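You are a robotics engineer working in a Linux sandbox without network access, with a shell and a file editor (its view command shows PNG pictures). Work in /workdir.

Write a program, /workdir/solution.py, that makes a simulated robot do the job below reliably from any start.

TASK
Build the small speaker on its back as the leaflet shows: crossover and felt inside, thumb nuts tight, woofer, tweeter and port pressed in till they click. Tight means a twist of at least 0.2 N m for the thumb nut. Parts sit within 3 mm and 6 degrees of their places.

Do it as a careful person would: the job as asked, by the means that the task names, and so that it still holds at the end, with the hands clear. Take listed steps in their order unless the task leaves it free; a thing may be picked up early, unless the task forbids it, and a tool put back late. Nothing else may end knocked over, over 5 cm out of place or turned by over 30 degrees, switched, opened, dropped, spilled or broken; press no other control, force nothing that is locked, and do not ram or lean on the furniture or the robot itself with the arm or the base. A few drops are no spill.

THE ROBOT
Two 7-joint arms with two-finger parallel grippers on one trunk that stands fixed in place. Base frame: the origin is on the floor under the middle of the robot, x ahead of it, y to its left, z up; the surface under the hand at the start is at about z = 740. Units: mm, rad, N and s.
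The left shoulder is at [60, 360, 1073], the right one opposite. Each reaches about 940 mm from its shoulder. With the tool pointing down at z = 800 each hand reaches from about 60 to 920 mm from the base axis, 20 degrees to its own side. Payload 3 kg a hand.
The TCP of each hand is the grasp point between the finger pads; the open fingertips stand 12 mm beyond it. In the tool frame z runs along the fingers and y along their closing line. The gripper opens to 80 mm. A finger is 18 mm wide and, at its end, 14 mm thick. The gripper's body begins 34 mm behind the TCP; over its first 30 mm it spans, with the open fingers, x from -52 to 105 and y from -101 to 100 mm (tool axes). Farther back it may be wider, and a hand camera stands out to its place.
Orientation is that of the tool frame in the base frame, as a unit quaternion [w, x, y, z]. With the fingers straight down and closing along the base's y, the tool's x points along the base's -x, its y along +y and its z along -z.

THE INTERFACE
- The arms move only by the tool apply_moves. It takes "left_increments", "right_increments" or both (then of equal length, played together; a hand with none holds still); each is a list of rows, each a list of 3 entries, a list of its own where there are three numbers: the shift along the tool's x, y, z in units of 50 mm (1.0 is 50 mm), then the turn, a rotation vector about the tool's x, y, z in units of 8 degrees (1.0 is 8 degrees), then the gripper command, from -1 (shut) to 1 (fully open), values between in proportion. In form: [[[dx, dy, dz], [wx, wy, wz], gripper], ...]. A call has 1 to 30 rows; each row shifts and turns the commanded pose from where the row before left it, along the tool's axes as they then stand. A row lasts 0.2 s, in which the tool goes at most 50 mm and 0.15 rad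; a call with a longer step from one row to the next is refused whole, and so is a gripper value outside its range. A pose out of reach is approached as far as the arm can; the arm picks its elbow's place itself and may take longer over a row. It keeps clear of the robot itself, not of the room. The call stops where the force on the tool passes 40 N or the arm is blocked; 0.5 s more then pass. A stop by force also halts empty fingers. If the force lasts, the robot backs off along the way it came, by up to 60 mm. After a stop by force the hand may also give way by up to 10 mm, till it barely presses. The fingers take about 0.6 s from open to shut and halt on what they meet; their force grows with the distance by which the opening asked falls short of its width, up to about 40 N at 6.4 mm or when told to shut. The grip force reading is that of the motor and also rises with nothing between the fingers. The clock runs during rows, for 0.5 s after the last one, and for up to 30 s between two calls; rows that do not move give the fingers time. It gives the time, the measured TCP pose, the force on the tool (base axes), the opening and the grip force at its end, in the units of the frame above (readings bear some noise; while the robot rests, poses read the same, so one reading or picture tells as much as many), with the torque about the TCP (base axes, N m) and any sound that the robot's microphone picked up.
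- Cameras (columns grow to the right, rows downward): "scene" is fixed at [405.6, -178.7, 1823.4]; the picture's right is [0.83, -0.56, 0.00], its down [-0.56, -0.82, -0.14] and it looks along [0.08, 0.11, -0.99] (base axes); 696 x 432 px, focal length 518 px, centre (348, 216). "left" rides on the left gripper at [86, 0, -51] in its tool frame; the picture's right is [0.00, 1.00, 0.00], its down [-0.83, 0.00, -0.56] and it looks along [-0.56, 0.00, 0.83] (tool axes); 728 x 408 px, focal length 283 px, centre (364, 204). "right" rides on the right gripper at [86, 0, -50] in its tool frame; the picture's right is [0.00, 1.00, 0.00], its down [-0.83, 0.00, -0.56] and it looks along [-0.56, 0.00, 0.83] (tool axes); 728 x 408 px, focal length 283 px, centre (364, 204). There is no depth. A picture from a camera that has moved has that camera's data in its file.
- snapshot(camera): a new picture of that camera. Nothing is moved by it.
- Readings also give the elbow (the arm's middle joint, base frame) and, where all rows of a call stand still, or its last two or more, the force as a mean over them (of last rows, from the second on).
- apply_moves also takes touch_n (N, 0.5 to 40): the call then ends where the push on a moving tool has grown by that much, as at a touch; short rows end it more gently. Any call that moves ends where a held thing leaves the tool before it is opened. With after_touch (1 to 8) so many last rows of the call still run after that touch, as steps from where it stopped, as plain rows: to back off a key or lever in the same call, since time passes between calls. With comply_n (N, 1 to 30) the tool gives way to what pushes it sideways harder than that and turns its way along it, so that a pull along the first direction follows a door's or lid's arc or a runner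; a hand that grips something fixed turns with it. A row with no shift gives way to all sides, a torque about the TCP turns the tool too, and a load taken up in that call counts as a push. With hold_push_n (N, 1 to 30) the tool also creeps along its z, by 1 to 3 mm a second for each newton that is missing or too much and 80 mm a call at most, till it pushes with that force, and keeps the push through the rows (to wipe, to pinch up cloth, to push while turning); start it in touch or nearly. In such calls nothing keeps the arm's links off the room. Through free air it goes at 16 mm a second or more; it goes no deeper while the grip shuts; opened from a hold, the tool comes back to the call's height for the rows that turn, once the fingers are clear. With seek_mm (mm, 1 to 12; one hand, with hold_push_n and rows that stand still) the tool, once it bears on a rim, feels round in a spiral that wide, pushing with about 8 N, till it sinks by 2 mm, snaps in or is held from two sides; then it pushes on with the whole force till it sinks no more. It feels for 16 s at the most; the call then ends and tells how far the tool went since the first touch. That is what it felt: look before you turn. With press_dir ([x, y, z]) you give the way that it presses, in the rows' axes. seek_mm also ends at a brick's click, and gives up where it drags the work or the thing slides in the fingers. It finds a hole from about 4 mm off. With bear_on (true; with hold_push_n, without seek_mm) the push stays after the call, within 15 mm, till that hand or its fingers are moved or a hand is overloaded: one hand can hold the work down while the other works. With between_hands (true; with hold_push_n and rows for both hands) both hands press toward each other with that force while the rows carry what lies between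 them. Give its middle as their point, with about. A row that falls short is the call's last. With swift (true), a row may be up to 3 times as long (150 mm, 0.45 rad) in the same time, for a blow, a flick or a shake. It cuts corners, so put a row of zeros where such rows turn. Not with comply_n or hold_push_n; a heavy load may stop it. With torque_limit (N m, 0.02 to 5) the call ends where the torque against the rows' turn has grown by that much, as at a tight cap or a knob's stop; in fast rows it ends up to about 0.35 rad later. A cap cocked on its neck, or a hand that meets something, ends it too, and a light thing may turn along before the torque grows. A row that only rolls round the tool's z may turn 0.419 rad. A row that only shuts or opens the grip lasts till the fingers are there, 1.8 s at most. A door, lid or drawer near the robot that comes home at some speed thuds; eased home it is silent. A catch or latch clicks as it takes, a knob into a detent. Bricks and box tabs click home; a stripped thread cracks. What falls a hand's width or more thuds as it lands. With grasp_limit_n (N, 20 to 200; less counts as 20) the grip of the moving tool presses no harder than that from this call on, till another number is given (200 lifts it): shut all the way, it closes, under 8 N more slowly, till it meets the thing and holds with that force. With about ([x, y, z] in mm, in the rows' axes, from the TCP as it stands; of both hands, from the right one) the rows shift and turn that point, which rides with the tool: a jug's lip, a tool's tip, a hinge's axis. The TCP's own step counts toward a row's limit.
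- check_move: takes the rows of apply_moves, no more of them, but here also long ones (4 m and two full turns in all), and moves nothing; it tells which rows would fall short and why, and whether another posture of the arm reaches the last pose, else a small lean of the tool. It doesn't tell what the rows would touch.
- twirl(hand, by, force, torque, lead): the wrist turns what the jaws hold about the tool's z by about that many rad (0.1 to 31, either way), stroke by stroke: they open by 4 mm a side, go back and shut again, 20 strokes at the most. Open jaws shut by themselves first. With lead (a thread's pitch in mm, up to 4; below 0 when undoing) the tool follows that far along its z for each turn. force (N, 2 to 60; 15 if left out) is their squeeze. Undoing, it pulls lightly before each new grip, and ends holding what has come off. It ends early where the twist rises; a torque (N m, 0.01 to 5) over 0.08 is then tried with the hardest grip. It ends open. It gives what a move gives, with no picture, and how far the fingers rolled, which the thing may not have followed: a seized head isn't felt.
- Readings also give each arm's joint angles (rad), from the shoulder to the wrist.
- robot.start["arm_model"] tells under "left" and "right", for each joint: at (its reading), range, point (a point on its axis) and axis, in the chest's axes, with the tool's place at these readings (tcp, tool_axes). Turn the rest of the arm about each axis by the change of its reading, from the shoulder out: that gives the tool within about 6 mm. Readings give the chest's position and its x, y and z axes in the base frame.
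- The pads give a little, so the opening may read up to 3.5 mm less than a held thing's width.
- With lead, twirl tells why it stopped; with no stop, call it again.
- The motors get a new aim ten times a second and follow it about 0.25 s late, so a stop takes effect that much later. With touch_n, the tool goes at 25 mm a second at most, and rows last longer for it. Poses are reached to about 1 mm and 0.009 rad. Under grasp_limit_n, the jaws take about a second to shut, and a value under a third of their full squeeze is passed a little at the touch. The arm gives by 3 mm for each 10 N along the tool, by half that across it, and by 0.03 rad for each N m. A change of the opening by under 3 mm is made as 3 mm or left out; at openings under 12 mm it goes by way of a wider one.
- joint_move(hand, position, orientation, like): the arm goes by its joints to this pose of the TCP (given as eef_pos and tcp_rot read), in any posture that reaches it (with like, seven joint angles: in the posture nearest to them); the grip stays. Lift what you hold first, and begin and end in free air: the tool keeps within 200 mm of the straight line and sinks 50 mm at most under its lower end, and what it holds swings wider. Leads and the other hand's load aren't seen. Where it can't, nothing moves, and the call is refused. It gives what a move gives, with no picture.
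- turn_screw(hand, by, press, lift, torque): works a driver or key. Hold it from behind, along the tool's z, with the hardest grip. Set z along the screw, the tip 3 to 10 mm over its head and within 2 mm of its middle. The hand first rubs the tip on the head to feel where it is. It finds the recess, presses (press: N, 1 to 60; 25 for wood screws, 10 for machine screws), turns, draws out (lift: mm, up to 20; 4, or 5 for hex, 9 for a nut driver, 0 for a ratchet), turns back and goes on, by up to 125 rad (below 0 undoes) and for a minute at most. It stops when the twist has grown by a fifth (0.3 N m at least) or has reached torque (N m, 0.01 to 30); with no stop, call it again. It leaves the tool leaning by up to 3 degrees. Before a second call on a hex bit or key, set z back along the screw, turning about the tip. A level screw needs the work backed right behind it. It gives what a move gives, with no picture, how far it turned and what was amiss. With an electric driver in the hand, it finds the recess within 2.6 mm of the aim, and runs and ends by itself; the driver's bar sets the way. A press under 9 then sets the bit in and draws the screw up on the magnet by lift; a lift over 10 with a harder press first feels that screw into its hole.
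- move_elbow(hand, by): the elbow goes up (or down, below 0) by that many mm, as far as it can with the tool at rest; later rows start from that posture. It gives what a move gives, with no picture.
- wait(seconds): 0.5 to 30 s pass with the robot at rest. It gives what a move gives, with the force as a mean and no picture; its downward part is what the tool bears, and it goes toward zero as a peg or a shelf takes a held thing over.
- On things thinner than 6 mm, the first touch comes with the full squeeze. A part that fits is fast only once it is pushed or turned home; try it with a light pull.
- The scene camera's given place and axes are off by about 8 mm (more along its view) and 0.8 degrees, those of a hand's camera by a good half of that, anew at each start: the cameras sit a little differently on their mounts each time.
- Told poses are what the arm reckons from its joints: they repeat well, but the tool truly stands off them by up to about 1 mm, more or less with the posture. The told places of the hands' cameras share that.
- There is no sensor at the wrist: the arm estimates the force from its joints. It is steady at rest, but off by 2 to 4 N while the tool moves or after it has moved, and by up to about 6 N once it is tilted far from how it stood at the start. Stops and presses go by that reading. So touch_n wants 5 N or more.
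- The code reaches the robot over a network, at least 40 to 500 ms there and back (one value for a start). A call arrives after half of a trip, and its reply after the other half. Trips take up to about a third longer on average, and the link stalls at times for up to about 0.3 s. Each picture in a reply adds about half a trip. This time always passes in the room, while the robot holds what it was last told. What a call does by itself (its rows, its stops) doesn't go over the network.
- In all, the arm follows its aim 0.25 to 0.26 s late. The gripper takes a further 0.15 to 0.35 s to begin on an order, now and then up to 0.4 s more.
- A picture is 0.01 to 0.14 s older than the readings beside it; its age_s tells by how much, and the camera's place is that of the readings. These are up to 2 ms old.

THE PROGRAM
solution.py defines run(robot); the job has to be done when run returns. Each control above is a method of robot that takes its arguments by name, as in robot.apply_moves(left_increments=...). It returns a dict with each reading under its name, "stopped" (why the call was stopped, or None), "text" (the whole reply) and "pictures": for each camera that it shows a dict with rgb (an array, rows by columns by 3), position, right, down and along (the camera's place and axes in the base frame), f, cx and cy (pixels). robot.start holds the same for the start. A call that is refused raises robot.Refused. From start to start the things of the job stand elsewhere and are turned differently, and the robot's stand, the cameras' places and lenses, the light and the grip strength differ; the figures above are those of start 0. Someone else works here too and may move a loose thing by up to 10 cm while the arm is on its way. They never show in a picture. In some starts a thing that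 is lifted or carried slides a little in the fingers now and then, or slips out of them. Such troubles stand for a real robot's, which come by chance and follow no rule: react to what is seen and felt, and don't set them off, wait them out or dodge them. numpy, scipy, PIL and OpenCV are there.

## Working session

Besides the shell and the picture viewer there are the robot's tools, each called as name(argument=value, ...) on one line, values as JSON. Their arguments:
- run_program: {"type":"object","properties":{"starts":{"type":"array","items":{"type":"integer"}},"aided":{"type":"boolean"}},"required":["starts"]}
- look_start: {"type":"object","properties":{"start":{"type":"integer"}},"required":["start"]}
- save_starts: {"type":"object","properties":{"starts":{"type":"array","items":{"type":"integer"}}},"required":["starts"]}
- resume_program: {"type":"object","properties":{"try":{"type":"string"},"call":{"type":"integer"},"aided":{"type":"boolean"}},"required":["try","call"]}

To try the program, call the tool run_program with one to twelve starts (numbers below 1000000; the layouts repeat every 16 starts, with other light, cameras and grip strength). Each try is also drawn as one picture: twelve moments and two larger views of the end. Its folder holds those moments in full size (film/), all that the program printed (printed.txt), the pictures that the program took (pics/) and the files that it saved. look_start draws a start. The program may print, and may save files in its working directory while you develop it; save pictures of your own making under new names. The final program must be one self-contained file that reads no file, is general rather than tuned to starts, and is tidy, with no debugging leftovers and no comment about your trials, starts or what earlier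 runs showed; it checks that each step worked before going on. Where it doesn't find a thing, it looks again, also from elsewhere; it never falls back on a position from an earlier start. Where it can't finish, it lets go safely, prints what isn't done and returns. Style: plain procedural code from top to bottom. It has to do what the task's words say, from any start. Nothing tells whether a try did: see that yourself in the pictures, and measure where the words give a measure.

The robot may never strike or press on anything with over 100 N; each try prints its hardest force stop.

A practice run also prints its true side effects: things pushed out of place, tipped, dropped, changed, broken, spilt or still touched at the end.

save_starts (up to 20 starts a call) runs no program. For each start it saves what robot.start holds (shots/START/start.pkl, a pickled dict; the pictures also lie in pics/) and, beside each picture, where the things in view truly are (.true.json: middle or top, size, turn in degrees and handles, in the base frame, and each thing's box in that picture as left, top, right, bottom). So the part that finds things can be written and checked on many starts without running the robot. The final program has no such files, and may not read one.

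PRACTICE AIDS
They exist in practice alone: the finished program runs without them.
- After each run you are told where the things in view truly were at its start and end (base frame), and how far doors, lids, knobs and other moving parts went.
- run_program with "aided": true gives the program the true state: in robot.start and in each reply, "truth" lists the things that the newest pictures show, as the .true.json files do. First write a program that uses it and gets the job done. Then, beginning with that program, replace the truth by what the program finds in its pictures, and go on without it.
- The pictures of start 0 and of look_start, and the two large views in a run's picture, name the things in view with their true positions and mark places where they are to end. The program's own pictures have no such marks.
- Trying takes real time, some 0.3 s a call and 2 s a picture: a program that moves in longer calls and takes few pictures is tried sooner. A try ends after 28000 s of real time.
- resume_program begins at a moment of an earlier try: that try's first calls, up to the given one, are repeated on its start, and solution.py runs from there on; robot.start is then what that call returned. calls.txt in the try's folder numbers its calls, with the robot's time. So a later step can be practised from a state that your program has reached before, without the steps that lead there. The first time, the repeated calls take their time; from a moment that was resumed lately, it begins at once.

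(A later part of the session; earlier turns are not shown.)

```bash
cd /workdir && cat d_work.py
```

```text
# ---------------------------------------------------------------- looking over the table

def loose_counts():
    wanted = {'baffle': 1, 'woofer': 1, 'crossover': 1, 'felt': 1, 'port': 1, 'tweeter': 1, 'nut': 4}
    return [name for name, count in wanted.items() for _ in range(count - FITTED.count(name))]


def take_stock(views):
    """Finds all things anew, the large ones first; returns the names of those that it didn't find."""
    views = [dict(v, open=v['open'].copy()) for v in views]
    table = 280, 1000, -620, 300
    found, missing = [], []

    def enter(name, x):
        found.append(dict(name=name, x=x))
        for view in views:
            hide(view, corners(name, x))

    for name, area in (('leaflet', (700, 1080, -380, 130)), ('leaflet', (700, 1080, 280, 680)), ('rack', (480, 920, 80, 480))):
        x, score = search(name, views, area, TABLE, np.arange(-102, -77, 3), 4)
        if score > 0.4:
            enter(name, search(name, views, around(x, 6), TABLE, x[3] + np.arange(-2, 3), 1.5)[0])
    closed = 'baffle' in FITTED
    x, score = search('baffle' if closed else 'cabinet', views, table, TABLE + 78 * closed,
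                      named('cabinet')[0]['x'][3] + np.arange(-60, 61, 4) if FITTED else np.arange(-180, 180, 5), 4)
    note('stock cabinet', x, score)  #dev
    if score < 0.4:
        return ['cabinet']
    enter('cabinet', at_height(x, TABLE))
    for name in loose_counts():
        step = {'baffle': 4, 'crossover': 3, 'felt': 3}.get(name, 2)
        x, score = search(name, views, table, TABLE + 22 * (name == 'baffle'), np.arange(0, PERIOD.get(name, 1), 6), step)
        note('stock', name, x, '%.2f' % score, off_truth(name, x))  #dev
        if score > 0.42:
            enter(name, x)
        else:
            missing.append(name)
    THINGS[:] = found + named('rest')
    return missing


def survey():
    """Looks over the whole table, and from further places while something is missing."""
    tours = [{'left': [(400, 130, 0), (720, 130, 0)], 'right': [(410, -320, 0), (400, -60, 0), (720, -60, 0), (720, -320, 0)]},
             {'left': [(330, 150, 0), (620, 90, -90)], 'right': [(340, -200, 0), (560, -240, 90), (760, -200, 80), (700, -330, -90)]}]
    views = []
    for tour in tours:
        for hand, stops in tour.items():
            park(other(hand))
            rise(hand)
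            GAP[hand] = 80
            move(hand, at_height(AT[hand], 1040))
            pictures = []
            for x, y, yaw in stops:
                travel(hand, pose([x, y, 1040], yaw))
                pictures.append(snap(hand))
            if hand not in MOUNT:
                calibrate(hand, pictures)
                learn_tone(hand, [as_view(hand, p, 80) for p in pictures])
            views += [add_tints(hand, as_view(hand, p, 80)) for p in pictures]
        missing = take_stock(views)
        if not missing:
            break
    need('cabinet' not in missing, 'the cabinet was not found')


def locate_speaker(view, within):
    cabinet = named('cabinet')[0]
    closed = 'baffle' in FITTED
    x = find('baffle' if closed else 'cabinet', view, cabinet['x'] + [0, 0, 78 * closed, 0], within)
    need(x is not None, 'the cabinet is not where it was')
    cabinet['x'] = at_height(x, TABLE)
    return cabinet['x']


# ---------------------------------------------------------------- picking up and putting down

def hover(hand, q):
    """Brings the hand over a pose, high enough to pass everything on the way."""
    park(other(hand))
    rise(hand)
    field = distance_field(big_things(), np.array([650, -100]), 480)
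    for z in np.arange(900 + 1.5 * max(np.hypot(*q[4:]), np.hypot(*AT[hand][4:])), 1100, 20):
        if clearance(field, np.linspace(at_height(AT[hand], z), at_height(q, z), 15), 80).min() > 15:
            break
    travel(hand, at_height(AT[hand], max(z, AT[hand][2])), at_height(q, max(z, q[2])))
    note('hover', hand, q, 'err', measured(hand) - AT[hand], 'elbow', reading(hand, 'elbow'))  #dev


def descend(hand, z, slack=3):
    need(lower(hand, z) < z + slack, f'the {hand} hand met something on its way down')


def carried(q, before, after):
    """The hand's pose q, moved as a thing moved from before to after."""
    spin = turn([0, 0, after[3] - before[3]])
    return np.r_[after[:3] + spin @ (q[:3] - before[:3]), q[3] + after[3] - before[3], spin[:2, :2] @ q[4:]]


def in_hand(name, view, offset):
    """Measures a part's pose in the upright right hand, starting from a guess."""
    hand = np.r_[view['tcp'], AT['right'][3]]
    x, match = fit(name, view, np.r_[place(hand, offset[:3]), hand[3] + offset[3]])
    note('in hand', name, x, 'match %.2f' % match, 'err', off_truth(name, x))  #dev
    return np.r_[(x[:3] - hand[:3]) @ turn([0, 0, hand[3]]), x[3] - hand[3]], match


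def pick(thing, hand, q):
    """Looks at a part from close by, corrects the grasp q and shuts the fingers on it."""
    name = thing['name']
    GAP[hand] = GRIPS[name][2]
    hover(hand, q)
    descend(hand, q[2] + (75 if name == 'baffle' else 30))
    x = find(name, look(hand), thing['x'])
    need(x is not None and apart(x, thing['x']) < 12, f'the {name} is not where it was')
    q, thing['x'] = carried(q, thing['x'], x), x
    move(hand, at_height(q, AT[hand][2]))
    descend(hand, q[2], slack=3 + np.hypot(*q[4:]) / 8)
    STATE['held'] = dict(thing=thing, hand=hand, grasp=at_height(q, AT[hand][2]))
    width = grip(hand, 0)
    note('picked', name, hand, q, 'err', measured(hand) - q, 'width', width, reading(hand, 'force'))  #dev
    need(width > GRIPS[name][3] - 4, f'the fingers missed the {name}')


def holding():
    held = STATE.get('held')
    return bool(held) and reading(held['hand'], 'grip_width') > 8


def let_go(hand, gap):
    STATE['held'] = None
    grip(hand, gap)
    rise(hand)


def put_down(keep_free=()):
    """Sets the part in hand on a free spot of the table, or the baffle back on its rest."""
    thing, hand, grasp = (STATE['held'][key] for key in ('thing', 'hand', 'grasp'))
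    name = thing['name']
    rise(hand)
    q, x = grasp, thing['x']
    if name != 'baffle':
        q, x = free_spot(hand, grasp, x, GRIPS[name][2], without(thing, THINGS) + list(keep_free))
    hover(hand, q)
    z = lower(hand, q[2], touch=6)
    note('put down', name, q, 'z', z, reading(hand, 'force'))  #dev
    need(z < q[2] + 15, f'the {name} met something on its way down')
    thing['x'] = x
    let_go(hand, GRIPS[name][2])


def relocate(thing, keep_free=()):
    """Moves a part to where the right hand can take it upright, after any small part that hinders that."""
    grasp = any_grasp(thing, THINGS)
    if grasp[3] < 6:
        freer = any_grasp(thing, big_things())
        for part in without(thing, small_parts()):
            room = clearance(distance_field([part], thing['x'], 240), freer[2][None], GRIPS[thing['name']][2])[0]
            if freer[3] > grasp[3] + 2 and room < 6:
                pick(part, *any_grasp(part, THINGS)[1:3])
                put_down(keep_free)
        grasp = any_grasp(thing, THINGS)
    note('relocate', thing['name'], thing['x'], grasp)  #dev
    need(grasp[0] > -45, f"no hand can get at the {thing['name']}")
    pick(thing, *grasp[1:3])
    put_down(keep_free)


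def handiest(hand, poses):
    """Of some poses, the one that strains the arm least."""
    poses = np.array(poses)
    return poses[strain(hand, poses).argmin()]


def place_cabinet():
    """Pulls the cabinet nearer by its end wall, where it is out of reach or shuts a part in."""
    cabinet = named('cabinet')[0]
    goal, in_way = cabinet_goal()
    note('cabinet goal', goal - cabinet['x'], [t['name'] for t in in_way])  #dev
    if apart(goal, cabinet['x']) < 1:
        return
    for thing in in_way:
        relocate(thing, sweep(cabinet, goal))
    before = cabinet['x']
    wall = min(place(before, [(0, 94, 74), (0, -94, 74)]), key=lambda point: point[0])
    q = handiest('right', [pose(wall, before[3] + half) for half in range(-540, 541, 180)])
    GAP['right'] = 40
    hover('right', at_height(q, 960))
    x = locate_speaker(look('right'), 24)
    q = carried(q, before, x)
    move('right', at_height(q, 900))
    descend('right', q[2])
    need(4 < grip('right', 0) < 14, "the fingers missed the cabinet's wall")
    move('right', q + np.r_[goal[:2] - x[:2], 0, 0, 0, 0], step=8)
    cabinet['x'] = np.r_[goal[:3], x[3]]
    let_go('right', 40)
    move('right', at_height(AT['right'], 960))
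    need(apart(locate_speaker(look('right'), 24), goal) < 12, 'the cabinet did not follow')


def baffle_grasp(baffle):
    """The fingers go into the woofer's and the tweeter's hole, the way round that also suits the cabinet."""
    x, cabinet = baffle['x'], named('cabinet')[0]['x']
    options = []
    for half in (0, 180):
        q = pose(place(x, (0, 11.4, GRIPS['baffle'][0])), wrap(x[3] + half))
        options.append((strain('right', q) + strain('right', pose(place(cabinet, (0, 11.4, 84)), wrap(cabinet[3] + half))), q))
    return min(options, key=lambda option: option[0])[1]


def fetch(name):
    """Takes a part upright with the right hand; returns its pose in the hand."""
    need(named(name), f'the {name} was not found')
    thing = max(named(name), key=lambda t: fitting_grasp(t, THINGS)[0])
    if name != 'baffle' and fitting_grasp(thing, THINGS)[0] < 4:
        relocate(thing)
    pick(thing, 'right', baffle_grasp(thing) if name == 'baffle' else fitting_grasp(thing, THINGS)[2])
    if name == 'baffle' and not named('rest'):
        THINGS.append(dict(name='rest', x=at_height(thing['x'], TABLE)))
    view, q = look('right'), AT['right']
    offset, match = in_hand(name, view, np.r_[(thing['x'][:3] - view['tcp']) @ turn([0, 0, q[3]]), thing['x'][3] - q[3]])
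    need(match > 0.25, f'the {name} sits badly in the fingers')
    rise('right')
    return offset


# ---------------------------------------------------------------- fitting the parts

def over_seat(name, seat, offset):
    """The right hand's pose that puts the part in hand on a seat."""
    x = named('cabinet')[0]['x']
    if name == 'nut':
        yaws = [stroke_ends(place(x, seat))[0]]
    elif name in PERIOD:
        yaws = x[3] - offset[3] + np.arange(-1080, 1081, PERIOD[name])
    else:
        yaws = x[3] + np.arange(-630, 631, 180)
    return handiest('right', [pose(place(x, seat) - turn([0, 0, yaw]) @ offset[:3], yaw) for yaw in yaws])


def look_past(name, offset):
    """A picture with the part in hand masked out, and that part's pose in the hand."""
    view = look('right')
    now, match = in_hand(name, view, offset)
    note('  offset', offset, now - offset)  #dev
    need(match > 0.25 and apart(now, offset) < 2 and abs(now[3] - offset[3]) < 3, f'the {name} slid in the fingers')
    hand = np.r_[view['tcp'], AT['right'][3]]
    hide(view, corners(name, np.r_[place(hand, now[:3]), hand[3] + now[3]]))
    return view, now


def bring(name, seat):
    """Fetches a part and holds it just over the speaker, above its seat; returns the hand's height for the seat."""
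    offset = fetch(name)
    q = over_seat(name, seat, offset)
    back = turn([0, 0, q[3]]) @ [30 if name == 'baffle' else -20, 0, 0]
    hover('right', pose(named('cabinet')[0]['x'][:3] + back + [0, 0, 250], q[3]))
    locate_speaker(look_past(name, offset)[0], 110)
    q = over_seat(name, seat, offset)
    need(strain('right', q) < 60, 'the speaker is out of reach')
    hover('right', q)
    descend('right', TABLE + 112 - offset[2])
    view, offset = look_past(name, offset)
    locate_speaker(view, 12)
    q = over_seat(name, seat, offset)
    move('right', at_height(q, AT['right'][2]))
    return q[2]


def set_in(z, slack):
    """Lowers the part in hand to height z, feeling for the way in if it lands on a rim."""
    reached = lower('right', z - 4, touch=6)
    note('set in', z, reached - z, reading('right', 'force'), report())  #dev
    if reached > z + slack:
        stay('right', 3, hold_push_n=8, seek_mm=4)
        AT['right'] = measured('right')
        note('  seek', AT['right'], AT['right'][2] - z, STATE['reply']['stopped'], report())  #dev
    need(holding() and AT['right'][2] < z + slack, 'the part did not go into its place')


def count_as_fitted(name):
    FITTED.append(name)
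    THINGS[:] = without(STATE['held']['thing'], THINGS)
    STATE['held'] = None


def confirm(name, seat):
    """Looks whether a part sits on its seat."""
    x = named('cabinet')[0]['x']
    move('right', at_height(AT['right'], 950))
    view = look('right')
    x = locate_speaker(view, 24)
    wanted = np.r_[place(x, seat), x[3]]
    found = find(name, view, wanted)
    note('CONFIRM', name, None if found is None else found - wanted, report())  #dev
    return found is not None and apart(found, wanted) < 3 and abs(found[3] - wanted[3]) < 6


def fit_crossover():
    set_in(bring('crossover', SEATS['crossover']), slack=3.5)
    count_as_fitted('crossover')
    let_go('right', 40)
    confirm('crossover', SEATS['crossover'])


def fit_felt():
    """The fingers can only open while their thick part is over the rim, so the felt sinks the last bit by itself."""
    bring('felt', SEATS['felt'])
    descend('right', TABLE + 62)
    count_as_fitted('felt')
    let_go('right', 59)
    confirm('felt', SEATS['felt'])


def fit_baffle():
    set_in(bring('baffle', SEATS['baffle']), slack=2.5)
    count_as_fitted('baffle')
    let_go('right', 78)
    confirm('baffle', SEATS['baffle'])


def stroke_ends(point):
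    """The yaws between which the right hand can roll over a point, whole eighths of a turn apart like the nut's flats."""
    high = min(100, 240 + point[1] / 2)
    return high, high - 45 * min(4, (high - bearing('right', point) + 105) // 45)


def set_nut(stud):
    set_in(bring('nut', (*stud, 93)), slack=3)
    count_as_fitted('nut')
    let_go('right', 36)


def tighten(stud, low):
    """Turns on in small steps, at most to the yaw low. The nut is tight when the twist is high,
    or when the whole speaker begins to turn along, which takes twice the twist that is asked for."""
    cabinet = named('cabinet')[0]
    yaws, twists = [], [0, 0]
    grip('right', 0)
    while AT['right'][3] > low + 4:
        need(not roll('right', AT['right'][3] - 5, 5), 'the hand could not roll')
        TURNED[stud] += 5
        twists.append(reading('right', 'wrist_torque')[2])
        view = look('right')
        hide(view, corners('nut', np.r_[view['tcp'][:2], TABLE + 87, 0]))
        x, match = fit('baffle', view, cabinet['x'] + [0, 0, 78, 0], (12, 8, 5, 3, 2))
        if match > 0.3:
            cabinet['x'] = at_height(x, TABLE)
            yaws.append(x[3])
        swivel = max(yaws[-4:]) - yaws[-1] if yaws else 0
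        note('  tighten', TURNED[stud], 'T %.2f swivel %.1f match %.2f' % (twists[-1], swivel, match), 'w', reading('right', 'grip_width'), place(x, (*stud, 0))[:2] - view['tcp'][:2], nut_truth())  #dev
        if swivel > 6 or swivel > 1.8 and max(twists[-4:]) > 0.22 or np.mean(twists[-3:]) > 0.45:
            return True
    return False


def screw_nut(stud):
    """Runs a nut down its six turns of thread stroke by stroke, and tightens it."""
    cabinet = named('cabinet')[0]
    high, low = stroke_ends(place(cabinet['x'], (*stud, 0)))
    GAP['right'] = 36
    hover('right', pose(place(cabinet['x'], (*stud, 150)), high))
    view = look('right')
    foot = 93 - min(TURNED.setdefault(stud, 0) / 360, 6)
    nut = find('nut', view, np.r_[place(locate_speaker(view, 24), (*stud, foot)), 0], 6)
    need(nut is not None, 'the nut is not on its stud')
    centre = pose(at_height(nut[:3], TABLE + 88 + GRIPS['nut'][0]), high)
    move('right', at_height(centre, AT['right'][2]))
    descend('right', centre[2])
    note('screw', centre, high, low, nut_truth())  #dev
    while True:
        need(grip('right', 19) > GRIPS['nut'][3] - 3, 'the fingers missed the nut')
        stroke = min(high - low, 5.875 * 360 - TURNED[stud])
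        stopped = stroke <= 0 or roll('right', high - stroke, 24, torque_limit=0.35)
        TURNED[stud] += high - AT['right'][3]
        note('stroke', int(TURNED[stud]), stopped, reading('right', 'wrist_torque'), reading('right', 'force'), reading('right', 'grip_width'), nut_truth())  #dev
        if stopped and tighten(stud, low):
            break
        grip('right', 36)
        need(not roll('right', high, 24), 'the hand could not roll back')
        need(TURNED[stud] < 9 * 360, 'the nut does not seat')
        if stopped:
            move('right', centre)
    let_go('right', 36)


def press_home():
    """Pushes down harder and harder until the part clicks."""
    for push in (20, 26, 32):
        stay('right', 8, hold_push_n=push)
        AT['right'] = measured('right')
        note('press', push, AT['right'], reading('right', 'force'), extra(), report())  #dev
        if any(line.startswith('heard') and ('snap' in line or 'click' in line) for line in STATE['reply']['text'].split('\n')):
            return True
    return False


def fit_driver(name):
    set_in(bring(name, SEATS[name]), slack=4)
    need(press_home(), f'the {name} did not click')
    count_as_fitted(name)
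    let_go('right', GRIPS[name][2])
    confirm(name, SEATS[name])


# ---------------------------------------------------------------- the job

def free_hands():
    """Sets down whatever is held, opens the fingers and takes both hands up."""
    if holding():
        put_down()
    STATE['held'] = None
    for hand in SHOULDER:
        if AT[hand][2] < 880 and GAP[hand] < reading(hand, 'grip_width') > 4:
            grip(hand, min(80, reading(hand, 'grip_width') + 12))
        rise(hand)


def attempt(title, step, *details):
    """Does a step; after any trouble it looks over the table and tries again."""
    for again in range(6):
        if again > DEV['tries'] - 1: break  #dev
        try:
            if again or not THINGS:
                free_hands()
                survey()
            note('STEP', title)  #dev
            step(*details)
            return True
        except (RuntimeError, STATE['robot'].Refused) as trouble:
            print(f'{title}: {trouble}')
            note('TROUBLE', title, trouble, report())  #dev
    return False


def run(robot):
    STATE.update(robot=robot, reply=robot.start, held=None)
    for hand in SHOULDER:
        AT[hand], GAP[hand] = measured(hand), 80
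    steps = [('cabinet within reach', place_cabinet), ('crossover', fit_crossover), ('felt', fit_felt), ('baffle', fit_baffle)]
    for i, stud in enumerate(STUDS):
        steps += [(f'thumb nut {i + 1} on its stud', set_nut, stud), (f'thumb nut {i + 1} tight', screw_nut, stud)]
    steps += [(name, fit_driver, name) for name in ('port', 'woofer', 'tweeter')]
    steps = dev_steps(steps)  #dev
    while steps and attempt(*steps[0]):
        steps.pop(0)
    try:
        free_hands()
        for hand in SHOULDER:
            park(hand)
    except (RuntimeError, robot.Refused) as trouble:
        print(f'clearing the hands: {trouble}')
    print('Not done: ' + ', '.join(step[0] for step in steps) if steps else 'The speaker is built.')
    dump()  #dev
```

```bash
cd /workdir && cat z_dev.py build.sh lib.py; cat tmp/p4.py tmp/v.py tmp/L.sh
```

```text
DEV = dict(true=[], keep=[], elbow=0, tries=4)
TNAME={'speaker cabinet':'cabinet','crossover board':'crossover','felt block':'felt','baffle board':'baffle','woofer':'woofer','tweeter':'tweeter','port tube':'port','thumb nut':'nut','leaflet':'leaflet'}
def note(*a): print('%6.1f' % STATE['reply']['clock'], *a, file=open('log.txt', 'a'))
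def extra(): return [l for l in STATE['reply']['text'].split('\n') if not l.startswith(('left_', 'right_', 'chest', 'clock', 'truth', 'right joints', 'left joints'))]
def trace(hand, n, options):
    r = STATE['reply']
    print('%6.1f' % r['clock'], hand, n, options, measured(hand), 'F', r[hand + '_force'], 'T', r[hand + '_wrist_torque'], 'w', r[hand + '_grip_width'], r[hand + '_finger_force'], 'elb', r[hand + '_elbow'], r[hand + '_joint angles'], r['stopped'], extra(), file=open('trace.txt', 'a'))
    DEV['elbow'] = min(DEV['elbow'], r['right_elbow'][1])
    if r['right_elbow'][1] < -400: note('   ELBOW', r['right_elbow'], measured('right'))
    watch(r)
    if any(w in l for l in extra() for w in ('heard', 'leant', 'left the', 'out of reach', 'blocked')): note('   EXTRA', hand, extra())
def keep(hand, reply):
    watch(reply)
    for t in reply.get('truth') or []:
        if t['name'] in TNAME:
            n = TNAME[t['name']]; x = np.r_[t['centre'][:2], t['foot_top_z'][0], t['yaw']].astype(float)
            if n == 'cabinet': x[:3] = place(x, np.array([0, -6., 0]))
            DEV['true'] = [o for o in DEV['true'] if not (o[0] == n and (n != 'nut' or apart(o[1], x) < 20))] + [(n, x, t['tilt'])]
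    DEV['keep'].append(dict(hand=hand, clock=STATE['reply']['clock'], at=AT[hand].copy(), gap=reading(hand, 'grip_width'), truth=reply.get('truth'), fitted=list(FITTED), things=[dict(t) for t in THINGS]))
    note('   pic', len(DEV['keep']) - 1, hand, AT[hand])
    dump()
def off_truth(name, x):
    c = [o for o in DEV['true'] if o[0] == name]
    if not c: return ''
    o = min(c, key=lambda o: np.linalg.norm(o[1][:3] - x[:3])); d = x - o[1]; d[3] = wrap(d[3], PERIOD.get(name, 1e-3))
    return f'{d} tilt {o[2]}'
def report(): return ''
def dump():
    pickle.dump(dict(keep=DEV['keep'], mount=MOUNT, tone=TONE), open('keep.pkl', 'wb'))
def dev_steps(steps): return steps

def nut_truth():
    T = STATE['reply'].get('truth') or []; p = measured('right')
    n = [t for t in T if t['name'] == 'thumb nut' and apart(np.array(t['centre']), p) < 20]; b = [t for t in T if t['name'] == 'baffle board']
    if not n or not b: return ''
    return 'nut %s foot %s | baffle %s yaw %s | rel %s' % (np.array(n[0]['centre'][:2]) - p[:2], n[0]['foot_top_z'][0], b[0]['centre'][:2], b[0]['yaw'], wrap(n[0]['yaw'] - b[0]['yaw']))

def watch(r):
    last = DEV.setdefault('last', {}); held = STATE.get('held')
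    seen = []
    for t in r.get('truth') or []:
        c = np.array(t['centre'], float); n = t['name']
        same = [k for k in last if k[0] == n and k not in seen]
        k = min(same, key=lambda k: np.linalg.norm(last[k][0] - c)) if same else None
        if k is not None and np.linalg.norm(last[k][0] - c) > 12 and len(same) + sum(s[0] == n for s in seen) < {'thumb nut': 4, 'leaflet': 2, 'control knob': 9, 'short glass valve': 9, 'transformer module': 9, 'metal valve': 9, 'tall glass valve': 9}.get(n, 1): k = None
        if k is None: k = (n, sum(kk[0] == n for kk in last)); last[k] = (c, t['yaw'], t.get('tilt', 0))
        seen.append(k)
        near = [h for h in SHOULDER if np.linalg.norm(measured(h)[:3] - c) < 50]
        if held and TNAME.get(n) == held['thing']['name'] and near:
            q = measured(held['hand']); rel = np.r_[(c - q[:3]) @ axes(q), wrap(t['yaw'] - q[3]), t.get('tilt', 0)]
            if 'rel' in held and (np.linalg.norm(rel[:3] - held['rel'][:3]) > 1.9 or abs(wrap(rel[3] - held['rel'][3])) > 2 or abs(rel[4] - held['rel'][4]) > 2):
                note('   SLID', n, rel - held['rel'], 'tilt', rel[4], 'at', q); held['rel'] = rel
            held.setdefault('rel', rel)
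        elif (np.linalg.norm(last[k][0] - c) > 6 or abs(t.get('tilt', 0) - last[k][2]) > 5) and not near:
            note('   MOVED', n, last[k][0], '->', c, 'yaw', last[k][1], t['yaw'], 'tilt', t.get('tilt'), 'hands', measured('left')[:3], measured('right')[:3])
        last[k] = (c, t['yaw'], t.get('tilt', 0))
#!/bin/bash
# ./build.sh [extra.py] -> dev build ; ./build.sh final -> stripped
if [ "$1" = final ]; then cat a_base.py b_see.py c_plan.py d_work.py | grep -v '#dev$' > solution.py
else cat a_base.py b_see.py c_plan.py d_work.py z_dev.py $1 > solution.py; fi
python -m pyflakes solution.py 2>/dev/null || python -m py_compile solution.py; wc -l solution.py
import os; os.environ['OMP_NUM_THREADS']='1'
import glob
for f in ('a_base','b_see','c_plan','d_work','z_dev'):
    if os.path.exists(f'/workdir/{f}.py'): exec(compile(open(f'/workdir/{f}.py').read(),f,'exec'))
from tools import montage
from PIL import Image
np.set_printoptions(precision=2, suppress=True, linewidth=170)
NAME={'speaker cabinet':'cabinet','crossover board':'crossover','felt block':'felt','baffle board':'baffle','woofer':'woofer','tweeter':'tweeter','port tube':'port','thumb nut':'nut'}
def tpose(t):
    x=np.r_[t['centre'][:2],t['foot_top_z'][0],t['yaw']].astype(float)
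    if t['name']=='speaker cabinet': x[:3]=place(x,np.array([0,-6.,0]))
    return x
def get(s):
    run=glob.glob(f'runs/00[789]_start{s}')[0]
    K=pickle.load(open(run+'/keep.pkl','rb'));TT=K[-1]['truth'];K=[k for k in K[:-1] if k['hand']!='scene']
    for h in ('left','right'): MOUNT[h]=np.load(f'tmp/cal{s}{h}.npy')
    for k in K: k['cam']=as_view(k['hand'],k['pic'],80)
    for h in ('left','right'): learn_tone(h,[k['cam'] for k in K if k['hand']==h and k['name']=='survey'])
    for k in K: add_tints(k['hand'],k['cam'])
    return K,[(NAME[t['name']],tpose(t)) for t in TT if t['name'] in NAME],TT
COL=dict(yellow=(255,220,0),red=(255,0,0),green=(0,255,0),grey=(60,90,255),white=(255,255,255),brown=(150,80,30))
def paint(c): return np.clip(sum(c[k][...,None]*np.array(v) for k,v in COL.items()),0,255).astype(np.uint8)
def note(*a): pass
def off_truth(*a): return None
import json
def load_pic(path):
    p=json.load(open(path.replace('.png','.json'))); p['rgb']=np.array(Image.open(path).convert('RGB')); return p
def use_run(run):
    D=pickle.load(open(run+'/keep.pkl','rb')); MOUNT.update(D['mount']); TONE.update(D['tone']); return D['keep']
def pics_of(run): return sorted([f for f in glob.glob(run+'/pics/*.png') if not os.path.basename(f).startswith('000')],key=lambda f:int(os.path.basename(f).split('_')[0]))
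def overlay(view,items,scale=1):
    im=cv2.resize(np.clip(view['image'],0,255).astype(np.uint8),None,fx=scale,fy=scale,interpolation=cv2.INTER_CUBIC)
    for name,x in items:
        for u in project(view,place(x,outline(name,x,view)[0])): cv2.circle(im,tuple(((u+.5)*scale).astype(int)),1,(255,0,255),-1)
    return im
import sys,time; sys.path.insert(0,'.')
from lib import *
D=pickle.load(open('tmp/layouts.pkl','rb'))
def show(g):
    w,h,q,m=g; a=np.radians(q[3]); l=q[4]*np.cos(a)+q[5]*np.sin(a); c=-q[4]*np.sin(a)+q[5]*np.cos(a)
    return f'{h[0]} m{m:.0f} y{q[3]:.0f} l{l:.0f} c{c:.0f} s{stretch(h,q)[0]:.0f}'
def reloc(t,extra=[]):
    g=any_grasp(t,THINGS)
    if g[3]<5:
        g2=any_grasp(t,big_things())
        if g2[3]>g[3]+2:
            for o in without(t,small_parts()):
                if clearance(distance_field([o],t['x'],240),g2[2][None],GRIPS[t['name']][2])[0]<5: out.append('BLK'); reloc(o,extra)
            g=any_grasp(t,THINGS)
    q,x=free_spot(g[1],g[2],t['x'],GRIPS[t['name']][2],without(t,THINGS)+extra)
    out.append(f"{t['name'][:3]}({t['x'][0]:.0f},{t['x'][1]:.0f}) {show(g)}->({x[0]:.0f},{x[1]:.0f}) s{stretch(g[1],q)[0]:.0f} y{q[3]:.0f}"); t['x']=x
for L in range(int(sys.argv[1]),int(sys.argv[2])):
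    t0=time.time(); out=[]
    THINGS[:]=[dict(name=n,x=x.copy()) for n,x in D[L]]
    goal,inway=cabinet_goal(); cab=named('cabinet')[0]
    out.append(f"drag {(goal-cab['x'])[:2]} {time.time()-t0:.0f}s")
    for t in inway: reloc(t,sweep(cab,goal))
    cab['x']=goal; out.append('||')
    for name in ('crossover','felt','baffle','nut','nut','nut','nut','port','woofer','tweeter'):
        if name=='baffle': b=named('baffle')[0]; b['name']='rest'; b['x'][2]=740; continue
        t=max(named(name),key=lambda t:fitting_grasp(t,THINGS)[0])
        for k in range(3):
            if fitting_grasp(t,THINGS)[0]>4: break
            reloc(t)
        else: out.append('FAIL')
        THINGS[:]=without(t,THINGS)
    print(L,' | '.join(out),round(time.time()-t0,1),flush=True)
exec(open('lib.py').read())
import sys
def view_at(run,t):
    K=use_run(run); i=[j for j,k in enumerate(K) if abs(k['clock']-t)<.15]
    i=i[-1]; k=K[i]; f=pics_of(run)[i]; return add_tints(k['hand'],as_view(k['hand'],load_pic(f),k['gap'])),k
def truths(k,*names): return [(NAME[t['name']],tpose(t)) for t in k['truth'] or [] if NAME.get(t['name']) in names]
def sheet(ims,n=2,path='tmp/a.png'):
    ims=list(ims)+[np.zeros_like(ims[0])]*(-len(ims)%n)
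    Image.fromarray(np.vstack([np.hstack(ims[i:i+n]) for i in range(0,len(ims),n)])).save(path)
#!/bin/bash
# tmp/L.sh run [pattern]
grep -E "${2:-STEP|TROUBLE|MOVED|SLID|leant|thud|left the|ELBOW|CONFIRM}" $1/log.txt | sed -e 's/; the commanded pose.*//' -e "s/'hardest press[^']*', //" -e "s/'stops so far[^']*'//" | cut -c1-${3:-200}
```

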